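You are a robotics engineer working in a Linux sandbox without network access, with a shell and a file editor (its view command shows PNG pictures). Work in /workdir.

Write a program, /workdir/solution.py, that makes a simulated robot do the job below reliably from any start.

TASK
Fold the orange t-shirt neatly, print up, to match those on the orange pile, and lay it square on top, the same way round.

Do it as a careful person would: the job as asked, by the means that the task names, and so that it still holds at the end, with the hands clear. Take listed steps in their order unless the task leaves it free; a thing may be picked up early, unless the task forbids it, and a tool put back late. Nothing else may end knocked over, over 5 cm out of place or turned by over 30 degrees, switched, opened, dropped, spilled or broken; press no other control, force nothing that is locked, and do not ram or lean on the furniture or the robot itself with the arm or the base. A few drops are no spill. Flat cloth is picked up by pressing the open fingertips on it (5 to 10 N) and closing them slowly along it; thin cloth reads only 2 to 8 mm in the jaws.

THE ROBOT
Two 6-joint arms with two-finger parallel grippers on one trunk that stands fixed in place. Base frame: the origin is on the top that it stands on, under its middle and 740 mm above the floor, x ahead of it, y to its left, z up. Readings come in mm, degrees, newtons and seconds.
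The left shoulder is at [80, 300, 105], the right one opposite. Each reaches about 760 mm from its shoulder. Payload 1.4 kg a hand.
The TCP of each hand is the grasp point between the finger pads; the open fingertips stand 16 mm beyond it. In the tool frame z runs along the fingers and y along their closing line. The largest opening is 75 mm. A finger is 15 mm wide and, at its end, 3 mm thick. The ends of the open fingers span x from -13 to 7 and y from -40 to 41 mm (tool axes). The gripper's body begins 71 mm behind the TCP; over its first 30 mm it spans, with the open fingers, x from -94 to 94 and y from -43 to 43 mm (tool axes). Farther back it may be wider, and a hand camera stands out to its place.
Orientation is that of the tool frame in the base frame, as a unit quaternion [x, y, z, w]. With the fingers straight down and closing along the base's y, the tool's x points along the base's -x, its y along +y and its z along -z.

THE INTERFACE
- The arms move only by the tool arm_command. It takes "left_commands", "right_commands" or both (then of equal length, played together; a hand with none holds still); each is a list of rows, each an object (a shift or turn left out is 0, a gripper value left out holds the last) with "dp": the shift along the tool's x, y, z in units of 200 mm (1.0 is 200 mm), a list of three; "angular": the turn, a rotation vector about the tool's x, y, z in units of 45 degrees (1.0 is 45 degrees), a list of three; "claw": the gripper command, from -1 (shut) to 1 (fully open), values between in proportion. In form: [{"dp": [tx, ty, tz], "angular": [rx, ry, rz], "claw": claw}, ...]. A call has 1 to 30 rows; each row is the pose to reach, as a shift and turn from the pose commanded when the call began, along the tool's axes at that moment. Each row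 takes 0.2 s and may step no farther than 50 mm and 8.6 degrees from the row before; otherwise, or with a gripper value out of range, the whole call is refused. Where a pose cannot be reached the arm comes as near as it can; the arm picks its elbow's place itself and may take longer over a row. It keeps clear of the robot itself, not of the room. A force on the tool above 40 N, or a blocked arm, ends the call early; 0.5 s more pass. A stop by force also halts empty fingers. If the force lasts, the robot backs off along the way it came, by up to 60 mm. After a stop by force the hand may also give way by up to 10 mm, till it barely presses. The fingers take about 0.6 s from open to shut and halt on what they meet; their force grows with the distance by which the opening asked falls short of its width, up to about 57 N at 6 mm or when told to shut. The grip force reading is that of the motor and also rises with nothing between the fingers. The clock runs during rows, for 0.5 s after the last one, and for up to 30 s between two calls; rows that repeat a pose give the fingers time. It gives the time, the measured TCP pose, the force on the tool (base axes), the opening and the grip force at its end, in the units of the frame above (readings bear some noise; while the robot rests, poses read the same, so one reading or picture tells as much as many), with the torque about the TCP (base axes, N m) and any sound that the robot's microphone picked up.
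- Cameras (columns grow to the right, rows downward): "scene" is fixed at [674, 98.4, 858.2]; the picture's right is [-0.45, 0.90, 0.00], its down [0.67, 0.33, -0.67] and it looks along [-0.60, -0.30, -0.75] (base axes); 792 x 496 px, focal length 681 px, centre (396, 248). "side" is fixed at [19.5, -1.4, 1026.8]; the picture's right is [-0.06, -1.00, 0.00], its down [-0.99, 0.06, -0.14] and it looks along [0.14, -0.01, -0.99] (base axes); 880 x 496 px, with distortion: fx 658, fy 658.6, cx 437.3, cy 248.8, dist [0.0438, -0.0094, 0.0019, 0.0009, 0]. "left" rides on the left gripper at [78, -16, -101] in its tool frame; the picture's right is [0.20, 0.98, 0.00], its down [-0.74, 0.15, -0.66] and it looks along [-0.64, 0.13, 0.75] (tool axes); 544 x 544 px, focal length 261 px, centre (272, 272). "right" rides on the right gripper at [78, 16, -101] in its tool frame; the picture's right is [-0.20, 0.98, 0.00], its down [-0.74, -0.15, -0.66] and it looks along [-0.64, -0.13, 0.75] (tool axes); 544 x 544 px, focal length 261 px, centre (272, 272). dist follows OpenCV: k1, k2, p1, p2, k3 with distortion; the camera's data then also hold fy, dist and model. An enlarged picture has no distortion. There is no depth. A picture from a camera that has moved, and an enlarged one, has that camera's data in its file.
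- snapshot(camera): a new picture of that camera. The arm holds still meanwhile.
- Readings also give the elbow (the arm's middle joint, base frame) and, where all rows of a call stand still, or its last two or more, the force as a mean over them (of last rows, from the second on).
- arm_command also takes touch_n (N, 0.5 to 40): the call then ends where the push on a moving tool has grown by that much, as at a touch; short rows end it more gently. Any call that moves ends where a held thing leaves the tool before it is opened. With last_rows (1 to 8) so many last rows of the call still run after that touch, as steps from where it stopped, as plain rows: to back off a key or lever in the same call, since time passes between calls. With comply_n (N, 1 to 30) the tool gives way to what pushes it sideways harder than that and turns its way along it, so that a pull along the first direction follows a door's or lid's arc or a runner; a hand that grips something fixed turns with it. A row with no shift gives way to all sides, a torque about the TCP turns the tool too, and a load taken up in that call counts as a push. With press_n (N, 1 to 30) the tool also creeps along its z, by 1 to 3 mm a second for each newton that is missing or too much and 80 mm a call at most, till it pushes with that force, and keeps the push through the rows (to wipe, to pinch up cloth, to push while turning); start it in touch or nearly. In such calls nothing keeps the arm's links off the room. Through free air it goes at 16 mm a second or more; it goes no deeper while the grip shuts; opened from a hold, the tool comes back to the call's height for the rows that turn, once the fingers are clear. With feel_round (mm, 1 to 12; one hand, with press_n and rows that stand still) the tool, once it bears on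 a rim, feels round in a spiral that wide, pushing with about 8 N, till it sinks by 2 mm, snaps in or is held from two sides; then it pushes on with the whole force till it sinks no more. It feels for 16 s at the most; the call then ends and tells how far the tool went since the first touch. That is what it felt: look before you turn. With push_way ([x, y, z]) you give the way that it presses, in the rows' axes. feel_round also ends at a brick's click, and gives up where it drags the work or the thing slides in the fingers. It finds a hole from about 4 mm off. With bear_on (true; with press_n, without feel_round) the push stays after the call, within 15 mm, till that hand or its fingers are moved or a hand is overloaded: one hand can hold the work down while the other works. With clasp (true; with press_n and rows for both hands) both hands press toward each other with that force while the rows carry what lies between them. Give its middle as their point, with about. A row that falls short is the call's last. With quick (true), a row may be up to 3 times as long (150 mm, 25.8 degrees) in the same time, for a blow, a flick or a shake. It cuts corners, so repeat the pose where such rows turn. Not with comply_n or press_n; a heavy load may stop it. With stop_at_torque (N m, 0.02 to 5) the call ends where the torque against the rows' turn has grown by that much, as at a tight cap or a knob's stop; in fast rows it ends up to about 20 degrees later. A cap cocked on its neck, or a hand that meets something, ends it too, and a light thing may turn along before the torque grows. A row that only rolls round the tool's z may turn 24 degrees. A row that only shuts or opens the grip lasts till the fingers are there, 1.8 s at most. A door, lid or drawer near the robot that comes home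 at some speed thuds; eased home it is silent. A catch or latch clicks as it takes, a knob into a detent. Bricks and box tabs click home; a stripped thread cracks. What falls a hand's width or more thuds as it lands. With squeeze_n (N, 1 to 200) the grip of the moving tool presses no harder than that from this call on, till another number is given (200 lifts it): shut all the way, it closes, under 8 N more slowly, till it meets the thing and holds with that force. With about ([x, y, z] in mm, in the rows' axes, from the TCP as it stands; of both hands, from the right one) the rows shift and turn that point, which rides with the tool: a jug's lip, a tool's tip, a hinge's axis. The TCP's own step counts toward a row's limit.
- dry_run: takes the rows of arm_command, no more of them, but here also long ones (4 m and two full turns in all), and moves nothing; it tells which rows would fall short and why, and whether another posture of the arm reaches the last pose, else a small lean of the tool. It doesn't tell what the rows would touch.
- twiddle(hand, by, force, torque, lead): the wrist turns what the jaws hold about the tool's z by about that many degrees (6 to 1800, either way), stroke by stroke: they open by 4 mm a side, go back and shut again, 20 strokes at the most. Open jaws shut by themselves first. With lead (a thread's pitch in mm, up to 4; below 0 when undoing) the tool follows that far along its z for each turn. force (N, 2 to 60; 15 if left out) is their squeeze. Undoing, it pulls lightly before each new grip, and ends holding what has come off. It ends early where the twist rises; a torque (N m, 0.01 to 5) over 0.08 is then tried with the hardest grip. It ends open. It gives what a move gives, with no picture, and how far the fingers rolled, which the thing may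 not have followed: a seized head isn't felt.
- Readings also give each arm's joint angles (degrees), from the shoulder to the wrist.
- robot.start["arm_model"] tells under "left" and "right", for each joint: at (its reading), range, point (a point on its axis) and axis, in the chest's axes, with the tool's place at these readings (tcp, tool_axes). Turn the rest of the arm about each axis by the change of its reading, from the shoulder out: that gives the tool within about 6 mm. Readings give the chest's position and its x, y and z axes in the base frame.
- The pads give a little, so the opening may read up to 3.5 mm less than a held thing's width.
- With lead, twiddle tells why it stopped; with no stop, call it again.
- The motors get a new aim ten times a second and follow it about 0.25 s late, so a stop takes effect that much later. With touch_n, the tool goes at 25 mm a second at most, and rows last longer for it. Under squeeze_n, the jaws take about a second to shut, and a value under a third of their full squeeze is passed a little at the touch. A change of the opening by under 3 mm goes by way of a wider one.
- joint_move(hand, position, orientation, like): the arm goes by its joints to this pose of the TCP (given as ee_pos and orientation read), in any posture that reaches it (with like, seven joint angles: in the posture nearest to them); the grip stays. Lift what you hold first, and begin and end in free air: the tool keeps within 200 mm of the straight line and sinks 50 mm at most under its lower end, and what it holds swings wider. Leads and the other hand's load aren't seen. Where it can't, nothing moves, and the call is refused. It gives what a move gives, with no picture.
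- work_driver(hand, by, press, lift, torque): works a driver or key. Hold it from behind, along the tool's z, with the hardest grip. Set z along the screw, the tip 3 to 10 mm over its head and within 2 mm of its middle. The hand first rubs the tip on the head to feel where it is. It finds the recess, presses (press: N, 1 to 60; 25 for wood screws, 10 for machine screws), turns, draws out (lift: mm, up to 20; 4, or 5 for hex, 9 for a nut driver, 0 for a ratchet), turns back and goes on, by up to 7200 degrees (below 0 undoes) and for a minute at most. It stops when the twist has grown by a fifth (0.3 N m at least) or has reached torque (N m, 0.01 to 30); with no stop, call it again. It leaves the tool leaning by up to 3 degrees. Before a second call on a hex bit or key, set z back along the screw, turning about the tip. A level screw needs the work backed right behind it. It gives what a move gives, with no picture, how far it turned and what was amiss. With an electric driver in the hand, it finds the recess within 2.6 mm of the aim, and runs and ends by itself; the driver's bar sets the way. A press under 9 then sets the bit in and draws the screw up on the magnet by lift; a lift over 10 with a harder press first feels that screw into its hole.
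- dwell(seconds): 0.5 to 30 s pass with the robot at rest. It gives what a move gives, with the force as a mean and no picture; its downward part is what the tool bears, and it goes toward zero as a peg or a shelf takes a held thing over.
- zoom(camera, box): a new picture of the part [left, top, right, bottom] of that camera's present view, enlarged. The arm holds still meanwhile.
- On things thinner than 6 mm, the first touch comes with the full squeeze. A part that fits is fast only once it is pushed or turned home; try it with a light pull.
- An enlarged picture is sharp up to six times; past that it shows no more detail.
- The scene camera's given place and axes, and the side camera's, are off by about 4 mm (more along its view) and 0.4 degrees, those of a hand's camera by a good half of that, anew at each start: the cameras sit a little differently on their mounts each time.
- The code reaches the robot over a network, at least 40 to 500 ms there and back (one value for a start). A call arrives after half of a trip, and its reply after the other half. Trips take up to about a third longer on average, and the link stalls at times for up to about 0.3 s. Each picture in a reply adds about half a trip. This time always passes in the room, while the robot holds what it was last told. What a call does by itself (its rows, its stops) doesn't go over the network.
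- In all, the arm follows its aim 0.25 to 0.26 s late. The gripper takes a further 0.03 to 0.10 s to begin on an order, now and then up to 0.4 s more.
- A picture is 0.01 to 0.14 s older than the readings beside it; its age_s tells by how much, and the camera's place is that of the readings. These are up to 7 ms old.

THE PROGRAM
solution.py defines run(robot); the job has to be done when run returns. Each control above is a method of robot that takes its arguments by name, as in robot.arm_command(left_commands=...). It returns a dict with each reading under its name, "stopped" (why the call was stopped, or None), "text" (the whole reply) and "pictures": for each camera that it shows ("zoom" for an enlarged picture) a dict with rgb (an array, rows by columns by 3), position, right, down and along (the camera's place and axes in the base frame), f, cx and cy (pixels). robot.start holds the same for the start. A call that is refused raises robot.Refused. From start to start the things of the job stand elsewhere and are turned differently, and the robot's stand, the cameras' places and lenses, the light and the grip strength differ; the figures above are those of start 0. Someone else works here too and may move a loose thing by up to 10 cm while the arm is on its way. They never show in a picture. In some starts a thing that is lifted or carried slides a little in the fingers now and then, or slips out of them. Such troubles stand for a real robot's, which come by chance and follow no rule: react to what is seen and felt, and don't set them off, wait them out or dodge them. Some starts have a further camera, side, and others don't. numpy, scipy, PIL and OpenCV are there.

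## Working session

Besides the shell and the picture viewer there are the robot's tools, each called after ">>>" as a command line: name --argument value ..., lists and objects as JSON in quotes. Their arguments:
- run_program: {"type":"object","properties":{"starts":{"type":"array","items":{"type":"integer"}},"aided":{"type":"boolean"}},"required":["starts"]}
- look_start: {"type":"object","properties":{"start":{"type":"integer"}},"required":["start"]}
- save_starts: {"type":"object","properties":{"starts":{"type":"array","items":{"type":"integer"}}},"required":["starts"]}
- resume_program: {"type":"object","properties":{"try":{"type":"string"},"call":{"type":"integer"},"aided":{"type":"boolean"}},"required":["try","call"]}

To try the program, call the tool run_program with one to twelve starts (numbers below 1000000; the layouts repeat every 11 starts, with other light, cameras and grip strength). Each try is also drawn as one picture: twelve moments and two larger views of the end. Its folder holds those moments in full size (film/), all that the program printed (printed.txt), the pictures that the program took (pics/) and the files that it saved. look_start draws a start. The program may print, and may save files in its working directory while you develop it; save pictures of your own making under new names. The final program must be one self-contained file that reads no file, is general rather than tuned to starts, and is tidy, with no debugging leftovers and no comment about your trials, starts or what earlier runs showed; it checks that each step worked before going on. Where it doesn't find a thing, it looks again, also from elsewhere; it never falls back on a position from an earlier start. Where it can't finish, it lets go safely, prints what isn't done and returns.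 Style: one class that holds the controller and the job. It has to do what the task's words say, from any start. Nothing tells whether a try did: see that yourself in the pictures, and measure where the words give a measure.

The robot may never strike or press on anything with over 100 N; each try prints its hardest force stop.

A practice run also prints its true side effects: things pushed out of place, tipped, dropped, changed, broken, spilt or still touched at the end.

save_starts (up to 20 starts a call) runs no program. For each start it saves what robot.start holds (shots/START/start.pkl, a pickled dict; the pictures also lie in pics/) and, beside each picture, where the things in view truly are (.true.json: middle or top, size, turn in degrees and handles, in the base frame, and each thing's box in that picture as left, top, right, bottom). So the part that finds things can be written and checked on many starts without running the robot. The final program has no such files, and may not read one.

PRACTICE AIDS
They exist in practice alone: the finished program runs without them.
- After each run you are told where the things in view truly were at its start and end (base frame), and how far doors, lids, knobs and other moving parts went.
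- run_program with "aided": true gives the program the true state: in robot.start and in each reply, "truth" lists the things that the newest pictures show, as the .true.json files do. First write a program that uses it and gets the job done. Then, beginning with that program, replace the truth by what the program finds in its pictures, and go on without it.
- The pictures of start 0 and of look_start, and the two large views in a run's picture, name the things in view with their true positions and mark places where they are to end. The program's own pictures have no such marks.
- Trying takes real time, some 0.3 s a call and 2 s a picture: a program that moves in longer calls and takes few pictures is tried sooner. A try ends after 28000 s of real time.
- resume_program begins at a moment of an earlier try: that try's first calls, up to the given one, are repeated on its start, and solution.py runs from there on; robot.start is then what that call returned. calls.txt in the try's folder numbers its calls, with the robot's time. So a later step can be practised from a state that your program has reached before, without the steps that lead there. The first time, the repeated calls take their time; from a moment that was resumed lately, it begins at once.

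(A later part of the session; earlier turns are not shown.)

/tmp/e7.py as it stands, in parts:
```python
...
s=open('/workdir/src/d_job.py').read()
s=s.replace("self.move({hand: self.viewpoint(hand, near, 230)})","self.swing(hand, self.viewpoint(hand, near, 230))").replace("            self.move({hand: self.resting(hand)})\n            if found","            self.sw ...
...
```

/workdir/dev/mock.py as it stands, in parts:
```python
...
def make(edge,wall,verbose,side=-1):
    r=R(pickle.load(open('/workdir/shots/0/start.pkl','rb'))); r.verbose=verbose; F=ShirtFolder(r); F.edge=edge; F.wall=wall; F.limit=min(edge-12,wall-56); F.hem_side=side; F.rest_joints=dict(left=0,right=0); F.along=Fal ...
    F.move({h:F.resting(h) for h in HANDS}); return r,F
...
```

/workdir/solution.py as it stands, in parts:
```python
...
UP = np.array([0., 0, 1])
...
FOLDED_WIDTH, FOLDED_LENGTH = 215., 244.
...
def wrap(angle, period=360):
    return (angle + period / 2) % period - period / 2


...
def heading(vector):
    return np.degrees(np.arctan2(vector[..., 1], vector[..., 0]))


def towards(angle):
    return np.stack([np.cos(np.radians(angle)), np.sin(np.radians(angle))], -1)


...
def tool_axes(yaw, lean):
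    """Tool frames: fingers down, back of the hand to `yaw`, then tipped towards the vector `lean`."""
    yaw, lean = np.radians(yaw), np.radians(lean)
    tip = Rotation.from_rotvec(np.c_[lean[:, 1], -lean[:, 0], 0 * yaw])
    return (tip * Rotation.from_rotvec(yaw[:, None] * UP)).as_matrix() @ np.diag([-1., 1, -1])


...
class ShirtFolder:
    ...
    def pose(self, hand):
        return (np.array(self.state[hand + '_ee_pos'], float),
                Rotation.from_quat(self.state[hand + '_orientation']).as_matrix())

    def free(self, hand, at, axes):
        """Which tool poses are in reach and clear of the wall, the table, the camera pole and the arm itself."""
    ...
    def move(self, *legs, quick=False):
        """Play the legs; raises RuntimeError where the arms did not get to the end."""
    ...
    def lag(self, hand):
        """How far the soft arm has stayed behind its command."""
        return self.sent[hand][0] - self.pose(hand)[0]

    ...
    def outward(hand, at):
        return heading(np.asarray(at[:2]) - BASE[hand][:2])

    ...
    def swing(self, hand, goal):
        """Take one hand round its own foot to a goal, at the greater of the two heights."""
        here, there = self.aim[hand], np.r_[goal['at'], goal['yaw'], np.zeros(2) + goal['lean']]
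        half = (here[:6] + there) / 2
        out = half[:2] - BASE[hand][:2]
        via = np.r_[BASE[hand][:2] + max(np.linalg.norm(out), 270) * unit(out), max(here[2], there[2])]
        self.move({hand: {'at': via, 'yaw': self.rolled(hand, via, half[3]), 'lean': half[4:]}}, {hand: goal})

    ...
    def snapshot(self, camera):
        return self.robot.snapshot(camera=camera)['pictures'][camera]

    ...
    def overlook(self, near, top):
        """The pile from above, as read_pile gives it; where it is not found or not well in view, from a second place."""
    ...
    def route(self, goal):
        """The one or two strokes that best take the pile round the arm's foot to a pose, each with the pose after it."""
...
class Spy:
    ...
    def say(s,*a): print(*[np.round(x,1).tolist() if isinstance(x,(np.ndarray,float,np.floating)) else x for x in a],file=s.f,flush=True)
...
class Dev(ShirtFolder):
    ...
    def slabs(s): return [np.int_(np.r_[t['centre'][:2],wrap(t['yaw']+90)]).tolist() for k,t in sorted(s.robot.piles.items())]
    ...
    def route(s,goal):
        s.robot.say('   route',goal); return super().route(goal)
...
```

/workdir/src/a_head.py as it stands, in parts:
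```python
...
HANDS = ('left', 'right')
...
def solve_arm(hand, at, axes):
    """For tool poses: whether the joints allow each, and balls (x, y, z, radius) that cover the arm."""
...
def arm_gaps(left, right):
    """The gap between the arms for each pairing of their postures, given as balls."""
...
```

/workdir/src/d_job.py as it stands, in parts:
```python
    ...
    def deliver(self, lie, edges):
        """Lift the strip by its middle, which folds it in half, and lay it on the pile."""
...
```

View /workdir/v/m.jpg

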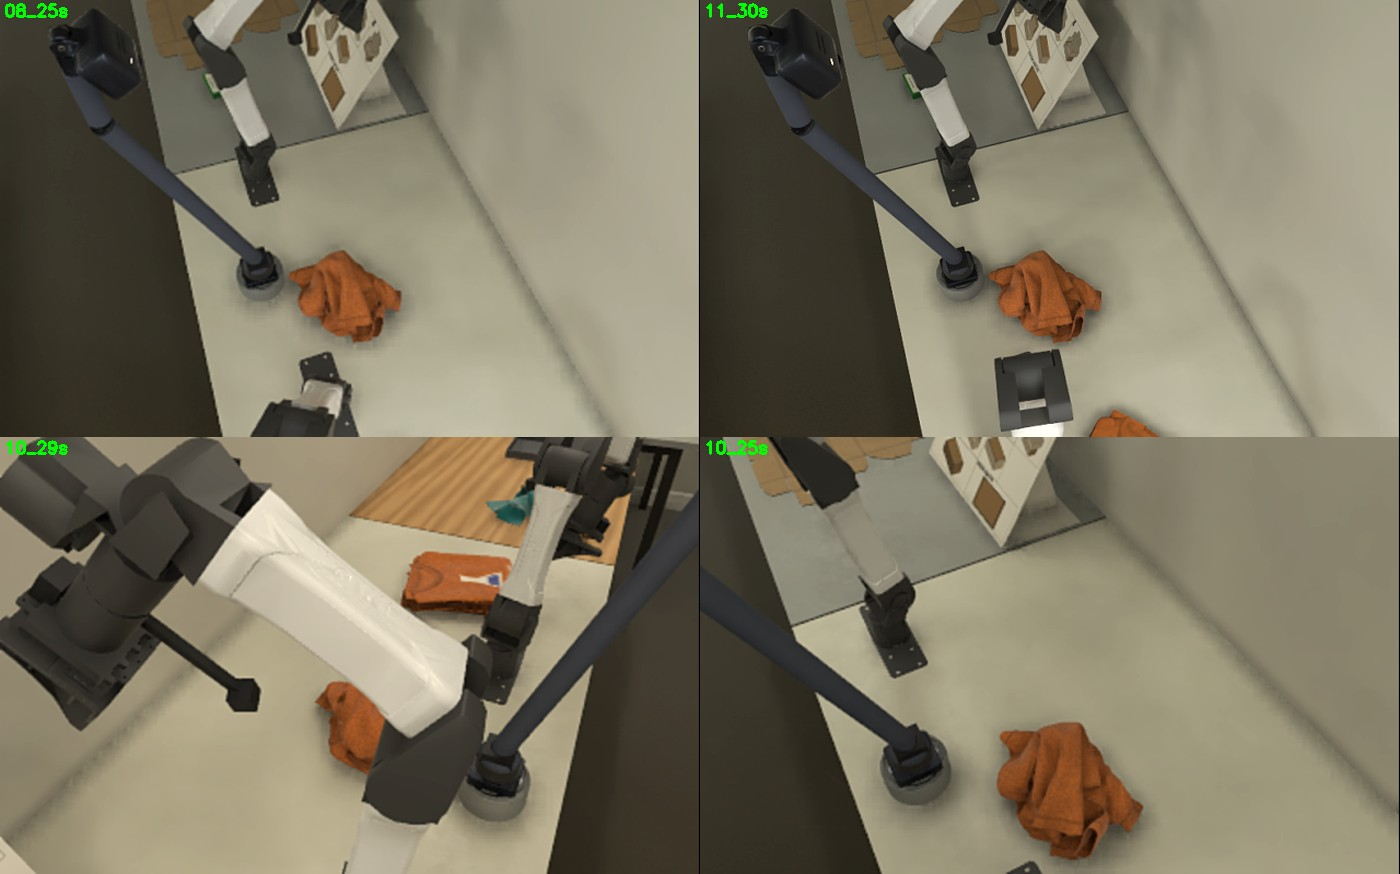

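```bash
cd /workdir; for s in 12 13 14 15 16 17 19 20 21; do grep -h "stopped in\|   push" runs/014_start$s/log.txt | tail -2 | cut -c1-120; done; cat dev/mock.py; cat dev/ed.py
```

```text
   push 20 267 skew -12 lean 20 from [101.0, -532.3, 32.8]
#15 push/push 28 t=30/23 r[70, -568, 23] F[2, 3, 0] w75.0 ['stopped in row 17 (right hand): the force on the tool passed
   push 7 167 skew 5 lean 20 from [130.0, -548.1, 2.2]
#15 push/push 21 t=28/23 r[-6, -568, 23] F[2, 2, 0] w75.0 ['stopped in row 9 (right hand): the force on the tool passed 
   push 64 55 skew -11 lean 20 from [274.3, -365.0, -13.7]
#25 push/push 14 t=55/65 r[234, -451, 20] F[-2, 3, 0] w75.0 ['stopped in row 10 (right hand): the force on the tool pass
   push 99 164 skew 6 lean 20 from [294.8, 336.4, -177.1]
#24 push/push 21 t=42/39 l[314, 216, 20] F[-1, 3, 0] w75.0 ['stopped in row 9 (left hand): the force on the tool passed 
   push 51 216 skew 20 lean 20 from [186.9, -543.8, 30.4]
#15 push/push 25 t=34/25 r[102, -644, 28] F[2, 7, -1] w75.0 ['stopped in row 10 (right hand): the force on the tool pass
   push 26 158 skew 7 lean 20 from [188.0, -540.5, 18.4]
#15 push/push 21 t=33/23 r[59, -601, 20] F[2, 2, 0] w75.0 ['stopped in row 8 (right hand): the force on the tool passed 
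   push 14 183 skew -6 lean 20 from [159.4, -502.9, 20.6]
#15 push/push 21 t=28/95 r[37, -536, 21] F[3, 3, 0] w75.0 ['stopped in row 8 (right hand): the force on the tool passed 
   push -20 74 skew 0 lean 20 from [127.8, -554.1, -19.9]
#15 push/push 15 t=28/22 r[0, -512, 24] F[3, 0, 0] w75.0 ['stopped in row 8 (right hand): the force on the tool passed i
   push 49 231 skew 18 lean 20 from [170.7, -550.1, 31.0]
#15 push/push 25 t=28/20 r[79, -652, 27] F[1, 7, 0] w75.0 ['stopped in row 9 (right hand): the force on the tool passed 
"""kinematic stand-in: checks reach and arm-to-arm gaps of every planned move"""
import os,sys,pickle,numpy as np
exec(''.join(open('/workdir/src/'+f).read() for f in ('a_head.py','b_motion.py','c_vision.py','d_job.py')))
class R:
    Refused=KeyError
    def __init__(s,st): s.start=st; s.p={h:(np.array(st[h+'_ee_pos']),Rotation.from_quat(st[h+'_orientation']).as_matrix()) for h in HANDS}; s.t=0; s.span=500; s.verbose=True
    def dry_run(s,**k):
        n=len(next(iter(k.values()))); B={}
        for h in HANDS:
            p,A=s.p[h]; rows=k.get(h+'_commands',[dict(dp=[0,0,0],angular=[0,0,0])]*n)
            B[h]=solve_arm(h,np.array([p+A@np.array(r['dp'])*200 for r in rows]),np.array([A@Rotation.from_rotvec(np.radians(np.array(r['angular'])*45)).as_matrix() for r in rows]))[1]
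        gap=min((cdist(l[:,:3],r[:,:3])-l[:,3:]-r[:,3]).min() for l,r in zip(B['left'],B['right']))
        if gap<15: print('   dry short',int(gap))
        return dict(text='ok' if gap>=15 else 'short')
    def joint_move(s,hand,position,orientation,like):
        print('   JOINT MOVE'); s.p[hand]=(np.array(position,float),Rotation.from_quat(orientation).as_matrix()); return s.out
    def arm_command(s,quick=False,**k):
        P={h:[s.p[h]] for h in HANDS}; n=len(next(iter(k.values())))
        for h in HANDS:
            p,A=s.p[h]
            for i in range(n):
                r=k[h+'_commands'][i] if h+'_commands' in k else dict(dp=[0,0,0],angular=[0,0,0])
                q=(p+A@np.array(r['dp'])*200,A@Rotation.from_rotvec(np.radians(np.array(r['angular'])*45)).as_matrix())
                d=np.linalg.norm(q[0]-P[h][-1][0]); a=np.degrees(Rotation.from_matrix(q[1]@P[h][-1][1].T).magnitude())
                assert d<=50*(3 if quick else 1) and a<=8.6*(3 if quick else 1),(d,a)
                P[h].append(q)
            s.p[h]=P[h][-1]
        B={h:solve_arm(h,np.array([a for a,b in P[h]]),np.array([b for a,b in P[h]])) for h in HANDS}
        gap=[(cdist(l[:,:3],r[:,:3])-l[:,3:]-r[:,3]).min() for l,r in zip(B['left'][1],B['right'][1])]
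        kk=np.argmin(gap); l,r=B['left'][1][kk],B['right'][1][kk]; D=cdist(l[:,:3],r[:,:3])-l[:,3:]-r[:,3]; ij=np.unravel_index(D.argmin(),D.shape); NM=['up']*5+['fore']*6+['wr0','motor','wr','wr2']+['rail']*2+['body']*2+['cam0','cam']+['fin']*2
        pair=(NM[ij[0]],np.int_(l[ij[0],:3]).tolist(),NM[ij[1]],np.int_(r[ij[1],:3]).tolist()) if min(gap)<25 else ''
        low=min((B[h][1][:,:-2,2]-B[h][1][:,:-2,3]).min() for h in HANDS)
        s.t+=n*.2+.8; fr=sys._getframe(2).f_code.co_name
        tilt={h:int(np.degrees(np.arccos(np.clip(-s.p[h][1][2,2],-1,1)))) for h in HANDS}
        if s.verbose or min(gap)<25 or low<-15 or not all(B[h][0].all() for h in HANDS): print(' ',fr,n,'gap %.0f@%d low %.0f'%(min(gap),np.argmin(gap),low),'bad',[int((~B[h][0]).sum()) for h in HANDS],*[(np.int_(s.p[h][0]).tolist(),tilt[h]) for h in HANDS],pair)
        out=dict(stopped=None,text='')
        for h in HANDS: out.update({h+'_ee_pos':s.p[h][0],h+'_orientation':Rotation.from_matrix(s.p[h][1]).as_quat(),h+'_grip_width':3.})
        d=out['left_ee_pos'][1]-out['right_ee_pos'][1]
        if fr=='hang_up' and d>s.span: out['left_ee_pos']=out['left_ee_pos']-[0,(d-s.span)/2,0]; out['right_ee_pos']=out['right_ee_pos']+[0,(d-s.span)/2,0]
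        s.out=out; return out
def poly(P):
    m=np.zeros(MAP_X.shape,'u1'); cv2.fillPoly(m,[np.int32(np.c_[(860-P[:,1])/2,(680-P[:,0])/2].round())],1); mask=m>0
    b=max(cv2.findContours(m,cv2.RETR_EXTERNAL,cv2.CHAIN_APPROX_NONE)[0],key=len)[:,0]; b=np.c_[MAP_X[b[:,1],0],MAP_Y[0,b[:,0]]]
    return dict(mask=mask,seen=np.ones_like(mask),outline=resample(ndimage.gaussian_filter1d(b,1.2,axis=0,mode='wrap'),4),points=np.c_[MAP_X[mask],MAP_Y[mask]],print=np.zeros(3))
full=np.vstack([PATTERN[::-1]*[-1,1],PATTERN]); clip=lambda lo,hi,b=999:np.c_[np.clip(full[:,0],lo,hi),np.minimum(full[:,1],b)]
PILES=[(450,np.inf,(205,520,180)),(550,550,(106,-549,30)),(600,600,(123,-561,3)),(600,600,(192,-582,-13)),(497,np.inf,(271,509,182)),(600,600,(187,-554,31)),(600,600,(207,-536,16)),(600,600,(240,-520,-1)),(600,600,(176,-505,17)),(600,600,(111,-567,-20)),(600,600,(180,-536,30))]
def make(edge,wall,verbose,side=-1):
    r=R(pickle.load(open('/workdir/shots/0/start.pkl','rb'))); r.verbose=verbose; F=ShirtFolder(r); F.edge=edge; F.wall=wall; F.limit=min(edge-12,wall-56); F.hem_side=side; F.rest_joints=dict(left=0,right=0); F.along=False
    F.move({h:F.resting(h) for h in HANDS}); return r,F
def front(edge,wall,verbose,along):
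    r,F=make(edge,wall,verbose); F.pile_side=1 if wall>1e4 else -1; F.look=lambda *a:poly(F.on_table(np.array([340,250,-90.]),clip(-105,105))); side=F.hem_side; F.along=along
    def hold(a,b,span):
        r.span=span; assert F.pinch_any({'left':a,'right':b}); print('lay',F.lay_across())
    hold(([310,290],-90),([300,-150],90),520); F.release(rest=False); hold(([F.limit-10,150],-135),([F.limit-10,-150],135),340)
    lie=np.array([545,0,180.-9*side]); lie[:2]=np.array([115,0])-HEM[1]*towards(lie[2])*.97
    v=poly(F.on_table(lie,full)); lie=F.fit_pattern(v,180-9*side,True); print(lie); r.span=414
    assert F.turn_sideways(v,lie[0])
    lie=np.array([305,-253*side,side*93.]); v=poly(F.on_table(lie,clip(-107,999))); print(lie,F.fit_pattern(v,90*side,False))
    F.turn_over(v,lie); F.fold_sides(v,lie)
def back(edge,wall,pile,verbose):
    r,F=make(edge,wall,verbose); side=F.hem_side; F.STAGE=int(os.environ.get('XS',300))
    F.pile_side=int(np.sign(pile[1])); h=side*90.+12*F.pile_side; lie=np.r_[[min(edge-25,wall-95,445)-100,-40*F.pile_side-21*F.pile_side]-245*towards(h),h]; v=poly(F.on_table(lie,clip(-105,105))); lie,length,edges=F.measure_strip(v,[0,0,90*side])
    F.snapshot=lambda c:None; F.read_pile=lambda p,near,top:(F.pile.copy(),F.on_packet(F.pile,(-73,0)),None); F.read_print=lambda *a:None
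    pu=F.push
    def push(b,e,top):
        w=unit((e-b['at'])[:2]); print('  push',int(heading(w)),int(np.linalg.norm(e-b['at'])-28),'skew',int(wrap(heading(w)-F.pile[2],90)),'lean',int(round(np.linalg.norm(b['lean'])*np.sign(b['lean']@w))),'yaw',int(b['yaw']),'from',F.pile); pu(b,e,top)
    F.push=push
    F.stage=lambda n,p:print('   ',n,[(np.int_(F.sent[h][0]).tolist(),int(np.degrees(np.arccos(-F.sent[h][1][2,2])))) for h in HANDS]) if n in('lay4','lay1') else 0
    F.pile=np.array(pile,float); hand=F.near_hand
    F.swing(hand,F.viewpoint(hand,np.array([170,530*SIDE[hand]]),230)); F.swing(hand,F.resting(hand))
    F.fetch_pile(lie,edges); F.swing(hand,F.resting(hand)); F.deliver(lie,edges); F.locate_pile(F.pile,72); F.slide_pile(F.home,72,20); F.swing(hand,F.resting(hand)); print(r.t)
if __name__=='__main__':
  import traceback
  np.set_printoptions(precision=1,suppress=True,legacy='1.25')
  if 'f' in sys.argv[1]:
   for i,a in enumerate([(600,600),(550,550),(450,np.inf),(497,np.inf)]):
    for al in (0,):
     print('==',a,al)
     try: front(*a,i==0 and al==0,al)
     except (RuntimeError,AssertionError) as e: print('ERR',traceback.format_exc()[-500:])
  if 'b' in sys.argv[1]:
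   for i,a in enumerate(PILES):
     print('==',i,a)
     try: back(*a,str(i) in sys.argv[2:])
     except (RuntimeError,AssertionError) as e: print('ERR',traceback.format_exc()[-400:])
def sub(f,a,b):
    f='/workdir/src/'+f; s=open(f).read(); assert s.count(a)==1,(f,a,s.count(a)); open(f,'w').write(s.replace(a,b))
def between(f,a,b,new):
    f='/workdir/src/'+f; s=open(f).read(); i=s.index(a); j=s.index(b,i) if b else len(s); open(f,'w').write(s[:i]+new+s[j:])
```

```bash
cd /workdir; cp -r src src_v4; cat > src/z_push.py <<'EOF'
class Exp(Dev):
    def job(s):
        r=s.robot; hand=s.near_hand
        s.overlook(s.pile[:2],41); lo=np.array(s.slabs()[0],float); s.pile=lo
        x=298+.8*max(-s.pile_side*wrap(lo[2],180),0)
        b,e,_=s.route(np.array([x,s.pile_side*345,lo[2]]))[0]; way=heading(e[:2]-b['at'][:2]); way-=wrap(way-lo[2],90)
        for tip,h in ((20,13),(10,13),(0,13),(-10,13)):
            lo=np.array(s.slabs()[0],float); way=way-wrap(way-lo[2],90)
            half=(FOLDED_LENGTH if abs(wrap(way-lo[2],180))<45 else FOLDED_WIDTH)/2
            tips=lo[:2]-(half+32)*towards(way); out=s.outward(hand,tips)
            yaw=out+wrap(b['yaw']+wrap(way-b['yaw'],180)-out); lean=tip*towards(way); A=tool_axes(np.array([yaw]),lean[None])[0]
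            at=np.r_[tips,h]-16*A[:,2]
            if not s.free(hand,np.array([at,at+np.r_[70*towards(way),0]]),np.array([A,A])).all(): r.say('skip',tip); continue
            r.say('TRY lean',tip,'way',int(way),'out',int(out),'yaw',int(yaw),'at',at,s.slabs())
            try:
                s.swing(hand,{'at':np.r_[at[:2],110],'yaw':yaw,'lean':lean,'jaw':75}); s.move({hand:{'at':at+25*UP}})
                s.move({hand:{'at':at+.7*s.lag(hand)[2]*UP},'step':15})
                for k in range(6):
                    s.move({hand:{'by':np.r_[14*towards(way),0]},'step':14}); p,B=s.pose(hand); F=np.array(s.state[hand+'_contact_force']); l=s.lag(hand)
                    r.say('      lag',np.r_[l[:2]@towards(way),l[2]],'tipz',(p+16*B[:,2])[2],'lean',np.degrees(np.arcsin(B[:2,2]@towards(way))),'F',np.r_[F[:2]@towards(way),F[2]])
                    if np.linalg.norm(F)>24: break
                s.move({hand:{'by':np.r_[-(20+l[:2]@towards(way))*towards(way),5]}},{hand:{'by':80*UP}})
            except RuntimeError as ex:
                r.say('ERR',str(ex)[:90]); s.move({hand:{'by':80*UP}})
            s.snapshot(hand); r.say('   after',s.slabs())
def run(robot):
    try: Exp(Spy(robot)).run()
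    except Exception: print(traceback.format_exc()[-500:])
EOF
cat src/{a_head,b_motion,c_vision,d_job,z_dev,z_push}.py > solution.py; python3 -c "import solution"
```

```text
(no output)
```

>>> run_program --starts '[12,13,14,15,16,17]' --aided true

```text
start 12: the program ran to its end; ended at 61 s after 54 calls; force stops 0; side effects: club pile was pushed out of place; picture: runs/015_start12/film.png
truly, at the start (base frame, mm): orange t-shirt middle [162.0, -102.0, 30.0], its own corners (two of the hem, then the upper outer ends) [[82.0, -91.0, 2.0], [154.0, -132.0, 4.0], [160.0, -189.0, 1.0], [96.0, -20.0, 1.0]], the middle of its top edge [263.0, -115.0, 9.0], 18% lying open; folded orange t-shirt middle [112.0, -540.0, 10.0], turned -63.0 degrees; folded orange t-shirt middle [106.0, -549.0, 31.0], turned -60.0 degrees
truly, at the end (base frame, mm): orange t-shirt middle [162.0, -102.0, 30.0], its own corners (two of the hem, then the upper outer ends) [[82.0, -91.0, 2.0], [154.0, -132.0, 4.0], [160.0, -189.0, 1.0], [96.0, -20.0, 1.0]], the middle of its top edge [263.0, -115.0, 9.0], 18% lying open; folded orange t-shirt middle [244.0, -508.0, 31.0], turned -68.0 degrees; folded orange t-shirt middle [243.0, -500.0, 10.0], turned -70.0 degrees

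start 13: the program ran to its end; ended at 58 s after 54 calls; force stops 0; side effects: club pile was pushed out of place; picture: runs/015_start13/film.png
truly, at the start (base frame, mm): orange t-shirt middle [183.0, -132.0, 30.0], its own corners (two of the hem, then the upper outer ends) [[120.0, -82.0, 2.0], [161.0, -153.0, 4.0], [137.0, -205.0, 1.0], [168.0, -28.0, 1.0]], the middle of its top edge [264.0, -194.0, 9.0], 18% lying open; folded orange t-shirt middle [134.0, -554.0, 10.0], turned -89.0 degrees; folded orange t-shirt middle [123.0, -561.0, 31.0], turned -87.0 degrees
truly, at the end (base frame, mm): orange t-shirt middle [183.0, -132.0, 30.0], its own corners (two of the hem, then the upper outer ends) [[120.0, -82.0, 2.0], [161.0, -153.0, 4.0], [137.0, -205.0, 1.0], [168.0, -28.0, 1.0]], the middle of its top edge [264.0, -194.0, 9.0], 18% lying open; folded orange t-shirt middle [317.0, -521.0, 31.0], turned -75.0 degrees; folded orange t-shirt middle [318.0, -511.0, 10.0], turned -78.0 degrees

start 14: the program ran to its end; ended at 40 s after 32 calls; force stops 0; side effects: club pile was pushed out of place; picture: runs/015_start14/film.png
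truly, at the start (base frame, mm): orange t-shirt middle [195.0, -38.0, 30.0], its own corners (two of the hem, then the upper outer ends) [[123.0, -3.0, 2.0], [179.0, -64.0, 4.0], [167.0, -120.0, 1.0], [158.0, 60.0, 1.0]], the middle of its top edge [288.0, -81.0, 9.0], 17% lying open; folded orange t-shirt middle [202.0, -584.0, 10.0], turned -105.0 degrees; folded orange t-shirt middle [192.0, -582.0, 31.0], turned -103.0 degrees
truly, at the end (base frame, mm): orange t-shirt middle [195.0, -38.0, 30.0], its own corners (two of the hem, then the upper outer ends) [[123.0, -3.0, 2.0], [179.0, -64.0, 4.0], [167.0, -120.0, 1.0], [158.0, 60.0, 1.0]], the middle of its top edge [288.0, -81.0, 9.0], 17% lying open; folded orange t-shirt middle [203.0, -482.0, 31.0], turned -96.0 degrees; folded orange t-shirt middle [211.0, -494.0, 10.0], turned -98.0 degrees; teal cloth middle [166.0, -1020.0, 17.0], its own corners [[150.0, -912.0, 2.0], [272.0, -1029.0, 2.0], [185.0, -1049.0, 60.0], [58.0, -994.0, 17.0]], 28% lying open; yellow eraser middle [-24.0, -965.0, 15.0], turned -84.0 degrees

start 15: the program ran to its end; ended at 64 s after 49 calls; force stops 0; side effects: club pile was pushed out of place; picture: runs/015_start15/film.png
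truly, at the start (base frame, mm): orange t-shirt middle [198.0, 67.0, 30.0], its own corners (two of the hem, then the upper outer ends) [[278.0, 77.0, 2.0], [198.0, 98.0, 4.0], [178.0, 151.0, 1.0], [282.0, 4.0, 1.0]], the middle of its top edge [97.0, 53.0, 9.0], 17% lying open; folded orange t-shirt middle [271.0, 509.0, 31.0], turned 92.0 degrees; folded orange t-shirt middle [263.0, 504.0, 10.0], turned 89.0 degrees; flash card pack middle [319.0, -685.0, 9.0], turned 97.0 degrees
truly, at the end (base frame, mm): orange t-shirt middle [198.0, 67.0, 30.0], its own corners (two of the hem, then the upper outer ends) [[278.0, 77.0, 2.0], [198.0, 98.0, 4.0], [178.0, 151.0, 1.0], [282.0, 4.0, 1.0]], the middle of its top edge [97.0, 53.0, 9.0], 17% lying open; folded orange t-shirt middle [275.0, 361.0, 31.0], turned 91.0 degrees; folded orange t-shirt middle [266.0, 366.0, 10.0], turned 91.0 degrees
truly, parts that move: brown mailer right inner wall turns from 90 (shut) to 0 (open) degrees: 0 at the start, 0 to 0 on the way, 0 at the end; brown mailer right wall top turns from 90 (shut) to 0 (open) degrees: 0 at the start, 0 to 0 on the way, 0 at the end

start 16: the program ran to its end; ended at 76 s after 54 calls; force stops 1, the hardest at 40 N; side effects: club pile was pushed out of place; picture: runs/015_start16/film.png
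truly, at the start (base frame, mm): orange t-shirt middle [221.0, -67.0, 30.0], its own corners (two of the hem, then the upper outer ends) [[142.0, -79.0, 2.0], [222.0, -98.0, 4.0], [244.0, -150.0, 1.0], [135.0, -7.0, 1.0]], the middle of its top edge [322.0, -50.0, 9.0], 18% lying open; folded orange t-shirt middle [193.0, -545.0, 10.0], turned -62.0 degrees; folded orange t-shirt middle [187.0, -554.0, 31.0], turned -59.0 degrees
truly, at the end (base frame, mm): orange t-shirt middle [221.0, -67.0, 30.0], its own corners (two of the hem, then the upper outer ends) [[142.0, -79.0, 2.0], [222.0, -98.0, 4.0], [244.0, -150.0, 1.0], [135.0, -7.0, 1.0]], the middle of its top edge [322.0, -50.0, 9.0], 18% lying open; folded orange t-shirt middle [323.0, -467.0, 31.0], turned -51.0 degrees; folded orange t-shirt middle [317.0, -461.0, 10.0], turned -55.0 degrees

start 17: the program ran to its end; ended at 47 s after 32 calls; force stops 0; side effects: club pile was pushed out of place; picture: runs/015_start17/film.png
truly, at the start (base frame, mm): orange t-shirt middle [213.0, -55.0, 30.0], its own corners (two of the hem, then the upper outer ends) [[132.0, -50.0, 2.0], [207.0, -85.0, 4.0], [218.0, -141.0, 1.0], [141.0, 22.0, 1.0]], the middle of its top edge [315.0, -59.0, 9.0], 18% lying open; folded orange t-shirt middle [217.0, -523.0, 10.0], turned -77.0 degrees; folded orange t-shirt middle [207.0, -536.0, 31.0], turned -74.0 degrees
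truly, at the end (base frame, mm): orange t-shirt middle [213.0, -55.0, 30.0], its own corners (two of the hem, then the upper outer ends) [[132.0, -50.0, 2.0], [207.0, -85.0, 4.0], [218.0, -141.0, 1.0], [141.0, 22.0, 1.0]], the middle of its top edge [315.0, -59.0, 9.0], 18% lying open; folded orange t-shirt middle [350.0, -515.0, 31.0], turned -79.0 degrees; folded orange t-shirt middle [397.0, -481.0, 10.0], turned -73.0 degrees
```

```bash
cd /workdir; for s in 12 13 14 15 16 17; do echo == $s; grep -v "^#" runs/015_start$s/log.txt | grep -v "   read\|route"| cut -c1-140; done
```

```text
== 12
TRY lean 20 way 26 out -105 yaw -153 at [-30.1, -612.4, 28.0] [[112, -540, 27], [106, -549, 30]]
      lag [11.2, -5.9] tipz 11.8 lean 18.4 F [-9.0, 5.0]
      lag [21.0, -5.6] tipz 11.3 lean 15.8 F [-9.0, 6.3]
      lag [26.4, -5.1] tipz 10.7 lean 14.7 F [-11.9, 8.2]
      lag [29.3, -4.6] tipz 10.2 lean 13.9 F [-8.0, 5.7]
      lag [31.2, -4.6] tipz 10.1 lean 13.4 F [-10.2, 8.5]
      lag [33.6, -4.4] tipz 9.9 lean 12.7 F [-10.7, 7.1]
   after [[125, -536, 26], [119, -545, 29]]
TRY lean 10 way 25 out -103 yaw -154 at [-15.9, -604.7, 28.8] [[125, -536, 26], [119, -545, 29]]
      lag [8.0, -2.7] tipz 9.0 lean 9.8 F [-6.9, 3.4]
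      lag [16.9, -2.2] tipz 8.4 lean 7.2 F [-6.5, 2.8]
      lag [22.0, -1.8] tipz 8.0 lean 5.8 F [-6.5, 5.0]
      lag [22.2, -1.6] tipz 7.8 lean 5.5 F [-9.1, 8.1]
      lag [24.1, -1.5] tipz 7.7 lean 5.4 F [-6.6, 3.7]
      lag [22.2, -1.2] tipz 7.4 lean 5.7 F [-7.4, 2.6]
   after [[151, -527, 24], [148, -534, 26]]
TRY lean 0 way 23 out -99 yaw -156 at [10.3, -589.6, 29.0] [[151, -527, 24], [148, -534, 26]]
      lag [-0.9, 0.8] tipz 6.1 lean 1.2 F [-3.5, 1.7]
      lag [3.2, 1.2] tipz 5.7 lean 0.5 F [-4.3, 0.9]
      lag [4.7, 1.7] tipz 5.2 lean 0.2 F [-4.3, 0.9]
      lag [4.9, 1.6] tipz 5.3 lean -0.0 F [-3.7, 0.2]
      lag [5.9, 2.0] tipz 4.9 lean -0.1 F [-3.1, 0.1]
      lag [5.3, 1.6] tipz 5.3 lean -0.3 F [-3.4, 0.4]
   after [[195, -512, 23], [194, -518, 24]]
TRY lean -10 way 22 out -91 yaw -157 at [55.8, -571.1, 28.8] [[195, -512, 23], [194, -518, 24]]
      lag [0.1, -0.9] tipz 8.4 lean -9.3 F [-1.4, 0.7]
      lag [0.8, 2.2] tipz 5.3 lean -9.2 F [-3.0, -0.1]
      lag [4.4, 0.9] tipz 6.6 lean -9.9 F [-3.1, 0.4]
      lag [5.1, 1.0] tipz 6.6 lean -10.4 F [-2.8, 0.3]
      lag [6.0, 1.1] tipz 6.5 lean -10.6 F [-2.4, 1.0]
      lag [6.3, 0.9] tipz 6.7 lean -10.8 F [-2.3, 0.5]
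   after [[243, -500, 20], [244, -508, 22]]
== 13
TRY lean 20 way 1 out -107 yaw -179 at [-25.4, -556.8, 28.0] [[134, -554, 1], [123, -561, 3]]
      lag [4.1, -1.4] tipz 8.2 lean 20.4 F [-5.5, 1.5]
      lag [9.7, -1.2] tipz 7.8 lean 18.5 F [-5.0, 1.0]
      lag [12.6, -0.9] tipz 7.5 lean 17.9 F [-7.5, 3.2]
      lag [13.2, -0.7] tipz 7.3 lean 17.7 F [-4.0, 0.3]
      lag [13.1, -0.6] tipz 7.1 lean 17.4 F [-5.8, 2.1]
      lag [11.4, -0.3] tipz 6.9 lean 17.8 F [-6.4, 2.7]
   after [[174, -548, 4], [161, -557, 6]]
TRY lean 10 way 4 out -98 yaw -176 at [17.6, -558.9, 28.8] [[174, -548, 4], [161, -557, 6]]
      lag [1.7, -1.8] tipz 9.0 lean 10.5 F [-2.8, 0.7]
      lag [1.1, 0.6] tipz 6.6 lean 10.4 F [-4.1, -0.2]
      lag [3.5, -0.2] tipz 7.3 lean 9.9 F [-3.4, -0.9]
      lag [3.6, -0.1] tipz 7.2 lean 9.5 F [-2.5, -0.2]
      lag [4.7, -0.8] tipz 7.9 lean 9.5 F [-3.7, 1.1]
      lag [4.6, 1.0] tipz 6.1 lean 9.3 F [-2.8, 0.1]
   after [[222, -536, 7], [214, -548, 10]]
TRY lean 0 way 7 out -87 yaw -173 at [69.1, -554.8, 29.0] [[222, -536, 7], [214, -548, 10]]
      lag [1.2, -3.9] tipz 10.6 lean 0.5 F [-0.1, 1.7]
      lag [2.3, -2.4] tipz 9.1 lean 0.4 F [-2.1, 1.1]
      lag [4.0, -0.7] tipz 7.4 lean -0.1 F [-2.1, 0.9]
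      lag [4.7, -0.2] tipz 6.9 lean -0.4 F [-1.4, -0.1]
      lag [4.2, 0.5] tipz 6.2 lean -0.5 F [-1.5, 1.3]
      lag [4.2, 0.1] tipz 6.6 lean -0.6 F [-0.5, 0.1]
   after [[272, -525, 11], [268, -536, 13]]
TRY lean -10 way 11 out -76 yaw -169 at [123.6, -553.9, 28.8] [[272, -525, 11], [268, -536, 13]]
      lag [0.9, -6.7] tipz 14.5 lean -9.5 F [-0.2, 3.1]
      lag [1.4, -6.1] tipz 13.9 lean -9.7 F [-1.6, 1.1]
      lag [4.8, -4.5] tipz 12.4 lean -10.5 F [-2.4, 0.4]
      lag [7.9, -3.1] tipz 11.0 lean -11.1 F [-4.1, 1.6]
      lag [8.7, -1.2] tipz 9.1 lean -11.3 F [-3.8, 0.1]
      lag [9.7, -0.6] tipz 8.5 lean -11.3 F [-4.5, 0.0]
   after [[318, -511, 12], [317, -521, 15]]
== 14
skip 20
skip 10
TRY lean 0 way 75 out -75 yaw -105 at [165.9, -718.7, 29.0] [[202, -584, -15], [192, -582, -13]]
      lag [10.0, -4.3] tipz 9.3 lean -1.1 F [-7.2, 5.1]
      lag [19.8, -4.3] tipz 9.3 lean -3.2 F [-9.5, 3.1]
      lag [23.0, -4.2] tipz 9.2 lean -4.1 F [-8.6, 5.1]
      lag [26.1, -4.1] tipz 9.2 lean -4.8 F [-9.0, 4.2]
      lag [26.8, -3.8] tipz 8.9 lean -5.0 F [-8.8, 3.6]
      lag [27.0, -3.3] tipz 8.4 lean -5.0 F [-7.5, 0.7]
   after [[207, -549, -13], [199, -538, -11]]
TRY lean -10 way 77 out -73 yaw -103 at [176.2, -682.2, 28.8] [[207, -549, -13], [199, -538, -11]]
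      lag [6.5, 2.3] tipz 10.1 lean -9.8 F [-7.3, 1.4]
      lag [8.8, 1.9] tipz 10.6 lean -10.6 F [-7.0, 1.2]
      lag [8.7, 2.7] tipz 9.8 lean -10.6 F [-6.5, 0.8]
      lag [9.1, 2.4] tipz 10.1 lean -10.6 F [-5.8, 0.2]
      lag [7.7, 2.9] tipz 9.6 lean -10.2 F [-6.0, 1.2]
      lag [7.3, 1.7] tipz 10.8 lean -10.4 F [-4.9, 0.8]
   after [[211, -494, -8], [203, -482, -6]]
== 15
skip 20
TRY lean 10 way -90 out 59 yaw 89 at [265.5, 646.3, 28.8] [[263, 504, 179], [271, 509, -178]]
      lag [0.9, 5.4] tipz 4.9 lean 11.6 F [-8.1, 0.5]
      lag [0.2, 5.9] tipz 4.4 lean 11.5 F [-7.9, 0.1]
      lag [5.1, 5.7] tipz 4.6 lean 10.4 F [-9.4, 1.8]
      lag [4.5, 5.6] tipz 4.7 lean 10.3 F [-7.7, 0.4]
      lag [4.3, 4.9] tipz 5.4 lean 10.3 F [-7.3, 0.5]
      lag [5.3, 4.8] tipz 5.4 lean 10.1 F [-6.7, 1.2]
   after [[260, 459, 178], [268, 458, -180]]
TRY lean 0 way -91 out 55 yaw 88 at [264.9, 598.4, 29.0] [[260, 459, 178], [268, 458, -180]]
      lag [-1.3, 5.8] tipz 5.0 lean 1.6 F [-7.5, 0.2]
      lag [-0.1, 4.4] tipz 6.4 lean 1.5 F [-5.7, 0.2]
      lag [3.2, 3.0] tipz 7.8 lean 0.6 F [-6.3, 0.1]
      lag [5.6, 2.8] tipz 8.0 lean 0.2 F [-5.3, 1.2]
      lag [6.2, 2.2] tipz 8.6 lean -0.2 F [-6.0, 1.4]
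      lag [6.6, 1.2] tipz 9.6 lean -0.2 F [-5.7, 0.6]
   after [[262, 412, -180], [269, 408, -179]]
TRY lean -10 way -90 out 51 yaw 89 at [262.0, 548.7, 28.8] [[262, 412, -180], [269, 408, -179]]
      lag [1.8, 2.5] tipz 5.0 lean -8.8 F [-4.5, -0.5]
      lag [1.3, 2.3] tipz 5.2 lean -8.8 F [-3.8, 0.1]
      lag [6.1, 1.1] tipz 6.4 lean -9.9 F [-4.9, 0.1]
      lag [7.4, -0.3] tipz 7.9 lean -10.5 F [-5.4, 0.6]
      lag [8.3, -1.0] tipz 8.6 lean -10.7 F [-5.3, 0.0]
      lag [10.5, -1.5] tipz 9.1 lean -11.0 F [-5.6, 0.4]
   after [[266, 366, -179], [275, 361, -179]]
== 16
TRY lean 20 way 28 out -90 yaw -151 at [52.2, -619.9, 28.0] [[193, -545, 28], [187, -554, 31]]
      lag [14.0, -7.2] tipz 12.3 lean 18.5 F [-8.4, 6.4]
      lag [20.8, -6.8] tipz 11.8 lean 16.4 F [-6.8, 2.6]
      lag [24.5, -6.4] tipz 11.3 lean 15.3 F [-7.8, 4.4]
      lag [24.2, -6.2] tipz 11.1 lean 15.1 F [-12.0, 11.3]
      lag [26.0, -5.6] tipz 10.5 lean 14.9 F [-12.5, 13.0]
ERR a move ended early (stopped in row 1 (right hand): the force on the tool passed its limit 
   after [[212, -535, 29], [209, -545, 34]]
TRY lean 10 way 29 out -86 yaw -150 at [74.9, -611.0, 28.8] [[212, -535, 29], [209, -545, 34]]
      lag [9.1, -1.2] tipz 8.6 lean 9.6 F [-6.2, 4.4]
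      lag [15.2, -1.0] tipz 8.3 lean 7.7 F [-6.8, 5.1]
      lag [16.8, -0.7] tipz 8.0 lean 7.3 F [-5.1, 3.0]
      lag [19.4, -0.3] tipz 7.6 lean 6.6 F [-5.8, 1.4]
      lag [20.9, 0.1] tipz 7.2 lean 6.5 F [-6.9, 4.4]
      lag [19.2, 0.3] tipz 7.0 lean 6.4 F [-8.6, 14.2]
   after [[239, -517, 31], [239, -527, 35]]
TRY lean 0 way 31 out -80 yaw -148 at [107.0, -596.3, 29.0] [[239, -517, 31], [239, -527, 35]]
      lag [2.4, -1.6] tipz 9.8 lean 0.6 F [-1.9, 1.0]
      lag [2.9, 3.2] tipz 5.0 lean 0.7 F [-3.0, 0.4]
      lag [5.8, 3.6] tipz 4.6 lean 0.1 F [-3.4, -0.2]
      lag [6.5, 2.5] tipz 5.7 lean -0.1 F [-2.9, -1.6]
      lag [5.8, 2.6] tipz 5.6 lean -0.2 F [-2.9, 1.7]
      lag [6.0, 2.1] tipz 6.1 lean -0.2 F [-2.1, -0.5]
   after [[277, -488, 34], [280, -496, 38]]
TRY lean -10 way 34 out -71 yaw -145 at [151.6, -572.6, 28.8] [[277, -488, 34], [280, -496, 38]]
      lag [1.4, -1.4] tipz 9.2 lean -9.6 F [-2.1, 1.6]
      lag [2.2, 2.0] tipz 5.8 lean -9.7 F [-2.3, 0.5]
      lag [4.1, 2.9] tipz 5.0 lean -10.3 F [-2.6, 0.8]
      lag [5.1, 2.1] tipz 5.8 lean -10.7 F [-1.9, -0.1]
      lag [7.6, 1.9] tipz 6.0 lean -10.8 F [-0.4, 0.5]
      lag [7.9, 1.8] tipz 6.1 lean -11.1 F [-2.7, 1.0]
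   after [[317, -461, 35], [323, -467, 39]]
== 17
TRY lean 20 way 13 out -88 yaw -166 at [61.6, -558.9, 28.0] [[217, -523, 13], [207, -536, 16]]
      lag [-0.8, -16.3] tipz 23.5 lean 22.8 F [-6.4, 7.9]
      lag [0.3, -14.8] tipz 21.9 lean 22.6 F [-5.5, 9.0]
      lag [-0.1, -14.6] tipz 21.7 lean 22.7 F [-8.1, 10.8]
      lag [-0.8, -14.5] tipz 21.6 lean 22.7 F [-5.3, 7.7]
      lag [-1.2, -14.6] tipz 21.7 lean 22.7 F [-3.8, 7.6]
      lag [-1.6, -14.9] tipz 22.0 lean 22.7 F [-5.7, 9.2]
   after [[301, -507, 14], [284, -523, 15]]
TRY lean 10 way 14 out -69 yaw -165 at [148.9, -544.9, 28.8] [[301, -507, 14], [284, -523, 15]]
      lag [2.9, -10.1] tipz 17.5 lean 10.8 F [-3.6, 7.2]
      lag [2.7, -9.4] tipz 16.8 lean 10.9 F [-4.2, 7.3]
      lag [2.1, -8.8] tipz 16.2 lean 11.0 F [-3.3, 7.6]
      lag [1.3, -8.4] tipz 15.8 lean 11.2 F [-3.0, 3.6]
      lag [1.4, -8.7] tipz 16.1 lean 11.2 F [-5.0, 5.0]
      lag [1.6, -8.9] tipz 16.3 lean 11.3 F [-4.9, 5.0]
   after [[397, -481, 17], [350, -515, 11]]
skip 0
skip -10
```

```bash
cd /workdir; XS=298 timeout 550 python3 dev/mock.py b 2>&1 | cut -c1-220
```

```text
== 0 (450, inf, (205, 520, 180))
  push 4 55 skew 4 lean 20 yaw 180 from [205. 520. 180.]
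  push -79 190 skew 10 lean 10 yaw 90 from [263. 525. 180.]
    lay4 [([266, 427, 213], 24), ([271, 231, 210], 52)]
    lay1 [([406, 429, 76], 6), ([407, 231, 72], 52)]
  push 100 190 skew 10 lean 20 yaw -90 from [298. 335. 180.]
  push -175 55 skew 4 lean 5 yaw 0 from [263. 525. 180.]
116.00000000000001
== 1 (550, 550, (106, -549, 30))
  push 26 262 skew -3 lean 20 yaw -150 from [ 106. -549.   30.]
  push 115 47 skew -4 lean 5 yaw -59 from [ 344. -431.   30.]
    lay4 [([291, -281, 208], 62), ([386, -454, 213], 31)]
  deliver 9 gap 22@9 low 61 bad [0, 0] ([178, -348, 72], 52) ([267, -520, 75], 30) ('body', [153, -312, 128], 'up', [70, -317, 105])
  deliver 1 gap 22@1 low 61 bad [0, 0] ([178, -348, 72], 52) ([267, -520, 75], 30) ('body', [153, -312, 128], 'up', [70, -317, 105])
    lay1 [([178, -348, 72], 52), ([267, -520, 75], 30)]
  release 5 gap 21@5 low 61 bad [0, 0] ([178, -348, 128], 58) ([267, -520, 131], 30) ('body', [152, -306, 179], 'up', [68, -313, 170])
  travel 22 gap 21@0 low 63 bad [0, 0] ([320, 344, 359], 43) ([320, -344, 359], 43) ('body', [152, -306, 179], 'up', [68, -313, 170])
  push -123 152 skew 26 lean -10 yaw 29 from [ 322. -385.   30.]
  push -165 131 skew -15 lean 0 yaw 30 from [ 236. -515.   30.]
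111.6
== 2 (600, 600, (123, -561, 3))
  push 8 152 skew 5 lean 20 yaw -177 from [ 123. -561.    3.]
  push 83 192 skew -9 lean 5 yaw -87 from [ 277. -539.    3.]
    lay4 [([315, -241, 209], 55), ([328, -438, 214], 20)]
    lay1 [([185, -249, 74], 37), ([193, -444, 76], 10)]
  push -99 206 skew -12 lean 20 yaw 92 from [ 300.4 -345.     3. ]
  push -175 139 skew 1 lean 5 yaw 3 from [ 265. -551.    3.]
116.39999999999998
== 3 (600, 600, (192, -582, -13))
  push 67 279 skew -9 lean 5 yaw -102 from [ 192. -582.  -13.]
    lay4 [([340, -225, 209], 55), ([299, -418, 214], 20)]
    lay1 [([209, -196, 74], 39), ([168, -389, 76], 13)]
  push -112 279 skew -9 lean 20 yaw 76 from [ 298. -320.  -13.]
100.6
== 4 (497, inf, (271, 509, 182))
  push -81 178 skew 6 lean 10 yaw 92 from [271. 509. 182.]
    lay4 [([263, 421, 213], 24), ([274, 224, 209], 54)]
    lay1 [([402, 428, 76], 11), ([409, 230, 72], 50)]
  push 98 178 skew 6 lean 20 yaw -87 from [298. 330. 182.]
99.80000000000001
== 5 (600, 600, (187, -554, 31))
  push 51 213 skew 20 lean 20 yaw -149 from [ 187. -554.   31.]
    lay4 [([290, -282, 208], 62), ([388, -453, 213], 31)]
    lay1 [([180, -350, 71], 57), ([271, -522, 75], 24)]
  push -128 213 skew 20 lean 5 yaw 31 from [ 322.8 -385.    31. ]
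95.4
== 6 (600, 600, (207, -536, 16))
  push 26 128 skew 10 lean 20 yaw -164 from [ 207. -536.   16.]
  push 97 105 skew -8 lean 5 yaw -74 from [ 325. -478.   16.]
    lay4 [([304, -263, 209], 58), ([357, -455, 213], 26)]
    lay1 [([179, -300, 73], 47), ([226, -489, 76], 20)]
  push -99 130 skew -25 lean 20 yaw 106 from [ 310.8 -370.    16. ]
  push -157 85 skew 6 lean 0 yaw 16 from [ 289. -502.   16.]
111.80000000000001
== 7 (600, 600, (240, -520, -1))
  push 72 190 skew -16 lean 10 yaw -90 from [ 240. -520.   -1.]
    lay4 [([320, -233, 209], 55), ([319, -431, 214], 21)]
    lay1 [([190, -231, 74], 37), ([184, -427, 76], 10)]
  push -107 190 skew -16 lean 20 yaw 89 from [ 298. -335.   -1.]
96.8
== 8 (600, 600, (176, -505, 17))
  push 12 154 skew -4 lean 20 yaw -163 from [ 176. -505.   17.]
  push 100 99 skew -6 lean 5 yaw -73 from [ 330. -471.   17.]
    lay4 [([303, -263, 209], 58), ([359, -454, 213], 26)]
    lay1 [([179, -303, 73], 47), ([229, -491, 76], 20)]
  push -99 99 skew -26 lean 20 yaw 107 from [ 311.6 -370.    17. ]
  push -163 119 skew 0 lean -5 yaw 16 from [ 294. -471.   17.]
112.4
== 9 (600, 600, (111, -567, -20))
  push -15 94 skew 4 lean 20 yaw -200 from [ 111. -567.  -20.]
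  push 69 266 skew 0 lean 5 yaw -110 from [ 205. -593.  -20.]
    lay4 [([350, -251, 208], 61), ([286, -438, 213], 25)]
    lay1 [([224, -206, 73], 41), ([160, -392, 76], 13)]
  push -111 255 skew -1 lean 20 yaw 70 from [ 298. -340.  -20.]
  push 171 92 skew 11 lean 5 yaw -20 from [ 205. -581.  -20.]
117.2
== 10 (600, 600, (180, -536, 30))
  push 46 204 skew 16 lean 20 yaw -150 from [ 180. -536.   30.]
    lay4 [([291, -281, 208], 62), ([386, -454, 213], 31)]
  deliver 9 gap 22@9 low 61 bad [0, 0] ([178, -348, 72], 52) ([267, -520, 75], 30) ('body', [153, -312, 128], 'up', [70, -317, 105])
  deliver 1 gap 22@1 low 61 bad [0, 0] ([178, -348, 72], 52) ([267, -520, 75], 30) ('body', [153, -312, 128], 'up', [70, -317, 105])
    lay1 [([178, -348, 72], 52), ([267, -520, 75], 30)]
  release 5 gap 21@5 low 61 bad [0, 0] ([178, -348, 128], 58) ([267, -520, 131], 30) ('body', [152, -306, 179], 'up', [68, -313, 170])
  travel 22 gap 21@0 low 63 bad [0, 0] ([320, 344, 359], 43) ([320, -345, 360], 43) ('body', [152, -306, 179], 'up', [68, -313, 170])
  push -133 204 skew 16 lean 0 yaw 30 from [ 322. -385.   30.]
93.4
```

```bash
cd /workdir; cat > /tmp/scan.py <<'EOF'
import sys; sys.argv=['x','-']; sys.path.insert(0,'/workdir/dev')
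import os; os.environ['OMP_NUM_THREADS']='1'
from mock import *
import io,contextlib,copy
def trial(pile,edge,wall):
    r,F=make(edge,wall,False); side=F.hem_side
    F.pile_side=int(np.sign(pile[1])); h=side*90.+12*F.pile_side; lie=np.r_[[min(edge-25,wall-95,445)-100,-61*F.pile_side]-245*towards(h),h]
    edges=np.tile([-105.,105],(40,1)); F.pile=np.array(pile,float); gaps=[]; tilts=[]
    oc=r.arm_command
    def ac(**k):
        o=oc(**k); B=[solve_arm(h,*(p[None] for p in r.p[h]))[1] for h in HANDS]; gaps.append(arm_gaps(*B)[0,0]); tilts.append(max(np.degrees(np.arccos(-r.p[h][1][2,2])) for h in HANDS)); return o
    r.arm_command=ac
    F.release=lambda **k:None
    try:
        with contextlib.redirect_stdout(io.StringIO()): F.deliver(lie,edges)
    except (RuntimeError,AssertionError) as e: return '   --- '
    return '%3d/%2d '%(min(gaps[-4:]),max(tilts[-3:]))
import multiprocessing as mp
def one(a): return trial(*a)
for hd,sd in ((31,-1),(16,-1),(0,-1),(-20,-1),(180,1)):
    xs=range(260,381,20); ys=range(300,421,30)
    with mp.Pool(2) as p: out=p.map(one,[((x,sd*y,hd),600 if sd<0 else 450,600 if sd<0 else np.inf) for y in ys for x in xs])
    print('heading',hd,list(xs))
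    for i,y in enumerate(ys): print(y,''.join(out[i*len(xs):(i+1)*len(xs)]))
EOF
timeout 570 python3 /tmp/scan.py
```

```text
heading 31 [260, 280, 300, 320, 340, 360, 380]
300  56/46  61/43  62/47  64/47  67/50  71/50  78/50 
330  58/48  59/47  62/51  65/50  68/54  69/57  72/57 
360  59/54  58/54  66/54  66/57  70/57  71/61  79/61 
390  66/64  55/59  60/61  63/63  69/64  76/65  67/68 
420  65/68  66/66  70/66  74/68  74/72  78/71  69/73 
heading 16 [260, 280, 300, 320, 340, 360, 380]
300  64/43  61/47  58/47  63/50  70/50  73/54  83/54 
330  55/47  63/50  64/50  56/54  63/57  69/57  75/56 
360  64/56  58/56  58/56  66/57  69/61  75/60  80/64 
390  53/59  61/59  61/61  63/64  70/66  74/66  72/69 
420  60/65  57/65  60/66  64/69  71/72  60/75  76/75 
heading 0 [260, 280, 300, 320, 340, 360, 380]
300  64/47  63/47  63/50  76/50  80/54  80/52  80/57 
330  65/49  59/54  65/53  68/57  74/57  79/61  79/59 
360  56/57  59/58  64/61  67/58  78/63  78/63  90/65 
390  63/63  56/63  62/66  57/69  77/68  73/68  84/70 
420  63/65  59/68  63/73  65/73  73/74  76/75    --- 
heading -20 [260, 280, 300, 320, 340, 360, 380]
300  75/52  78/54  80/56  83/56  83/53  76/56  79/57 
330  71/52  70/54  80/56  83/62  87/63  76/62  84/69 
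360  66/58  65/60  72/60  79/63  82/67    ---    --- 
390  60/67  58/66  72/67    ---    ---    ---    --- 
420    ---    ---    ---    ---    ---    ---    --- 
heading 180 [260, 280, 300, 320, 340, 360, 380]
300    ---    ---  64/49  69/47  79/47  85/52  84/54 
330  39/52  50/52  56/50  68/52  74/52  74/54  90/58 
360  43/59  50/59  65/58  71/57  77/60  87/60  84/64 
390  44/58  52/64  53/64  74/63  89/66  71/67  86/69 
420  46/73  47/71  59/68  74/69    ---    ---    --- 
```

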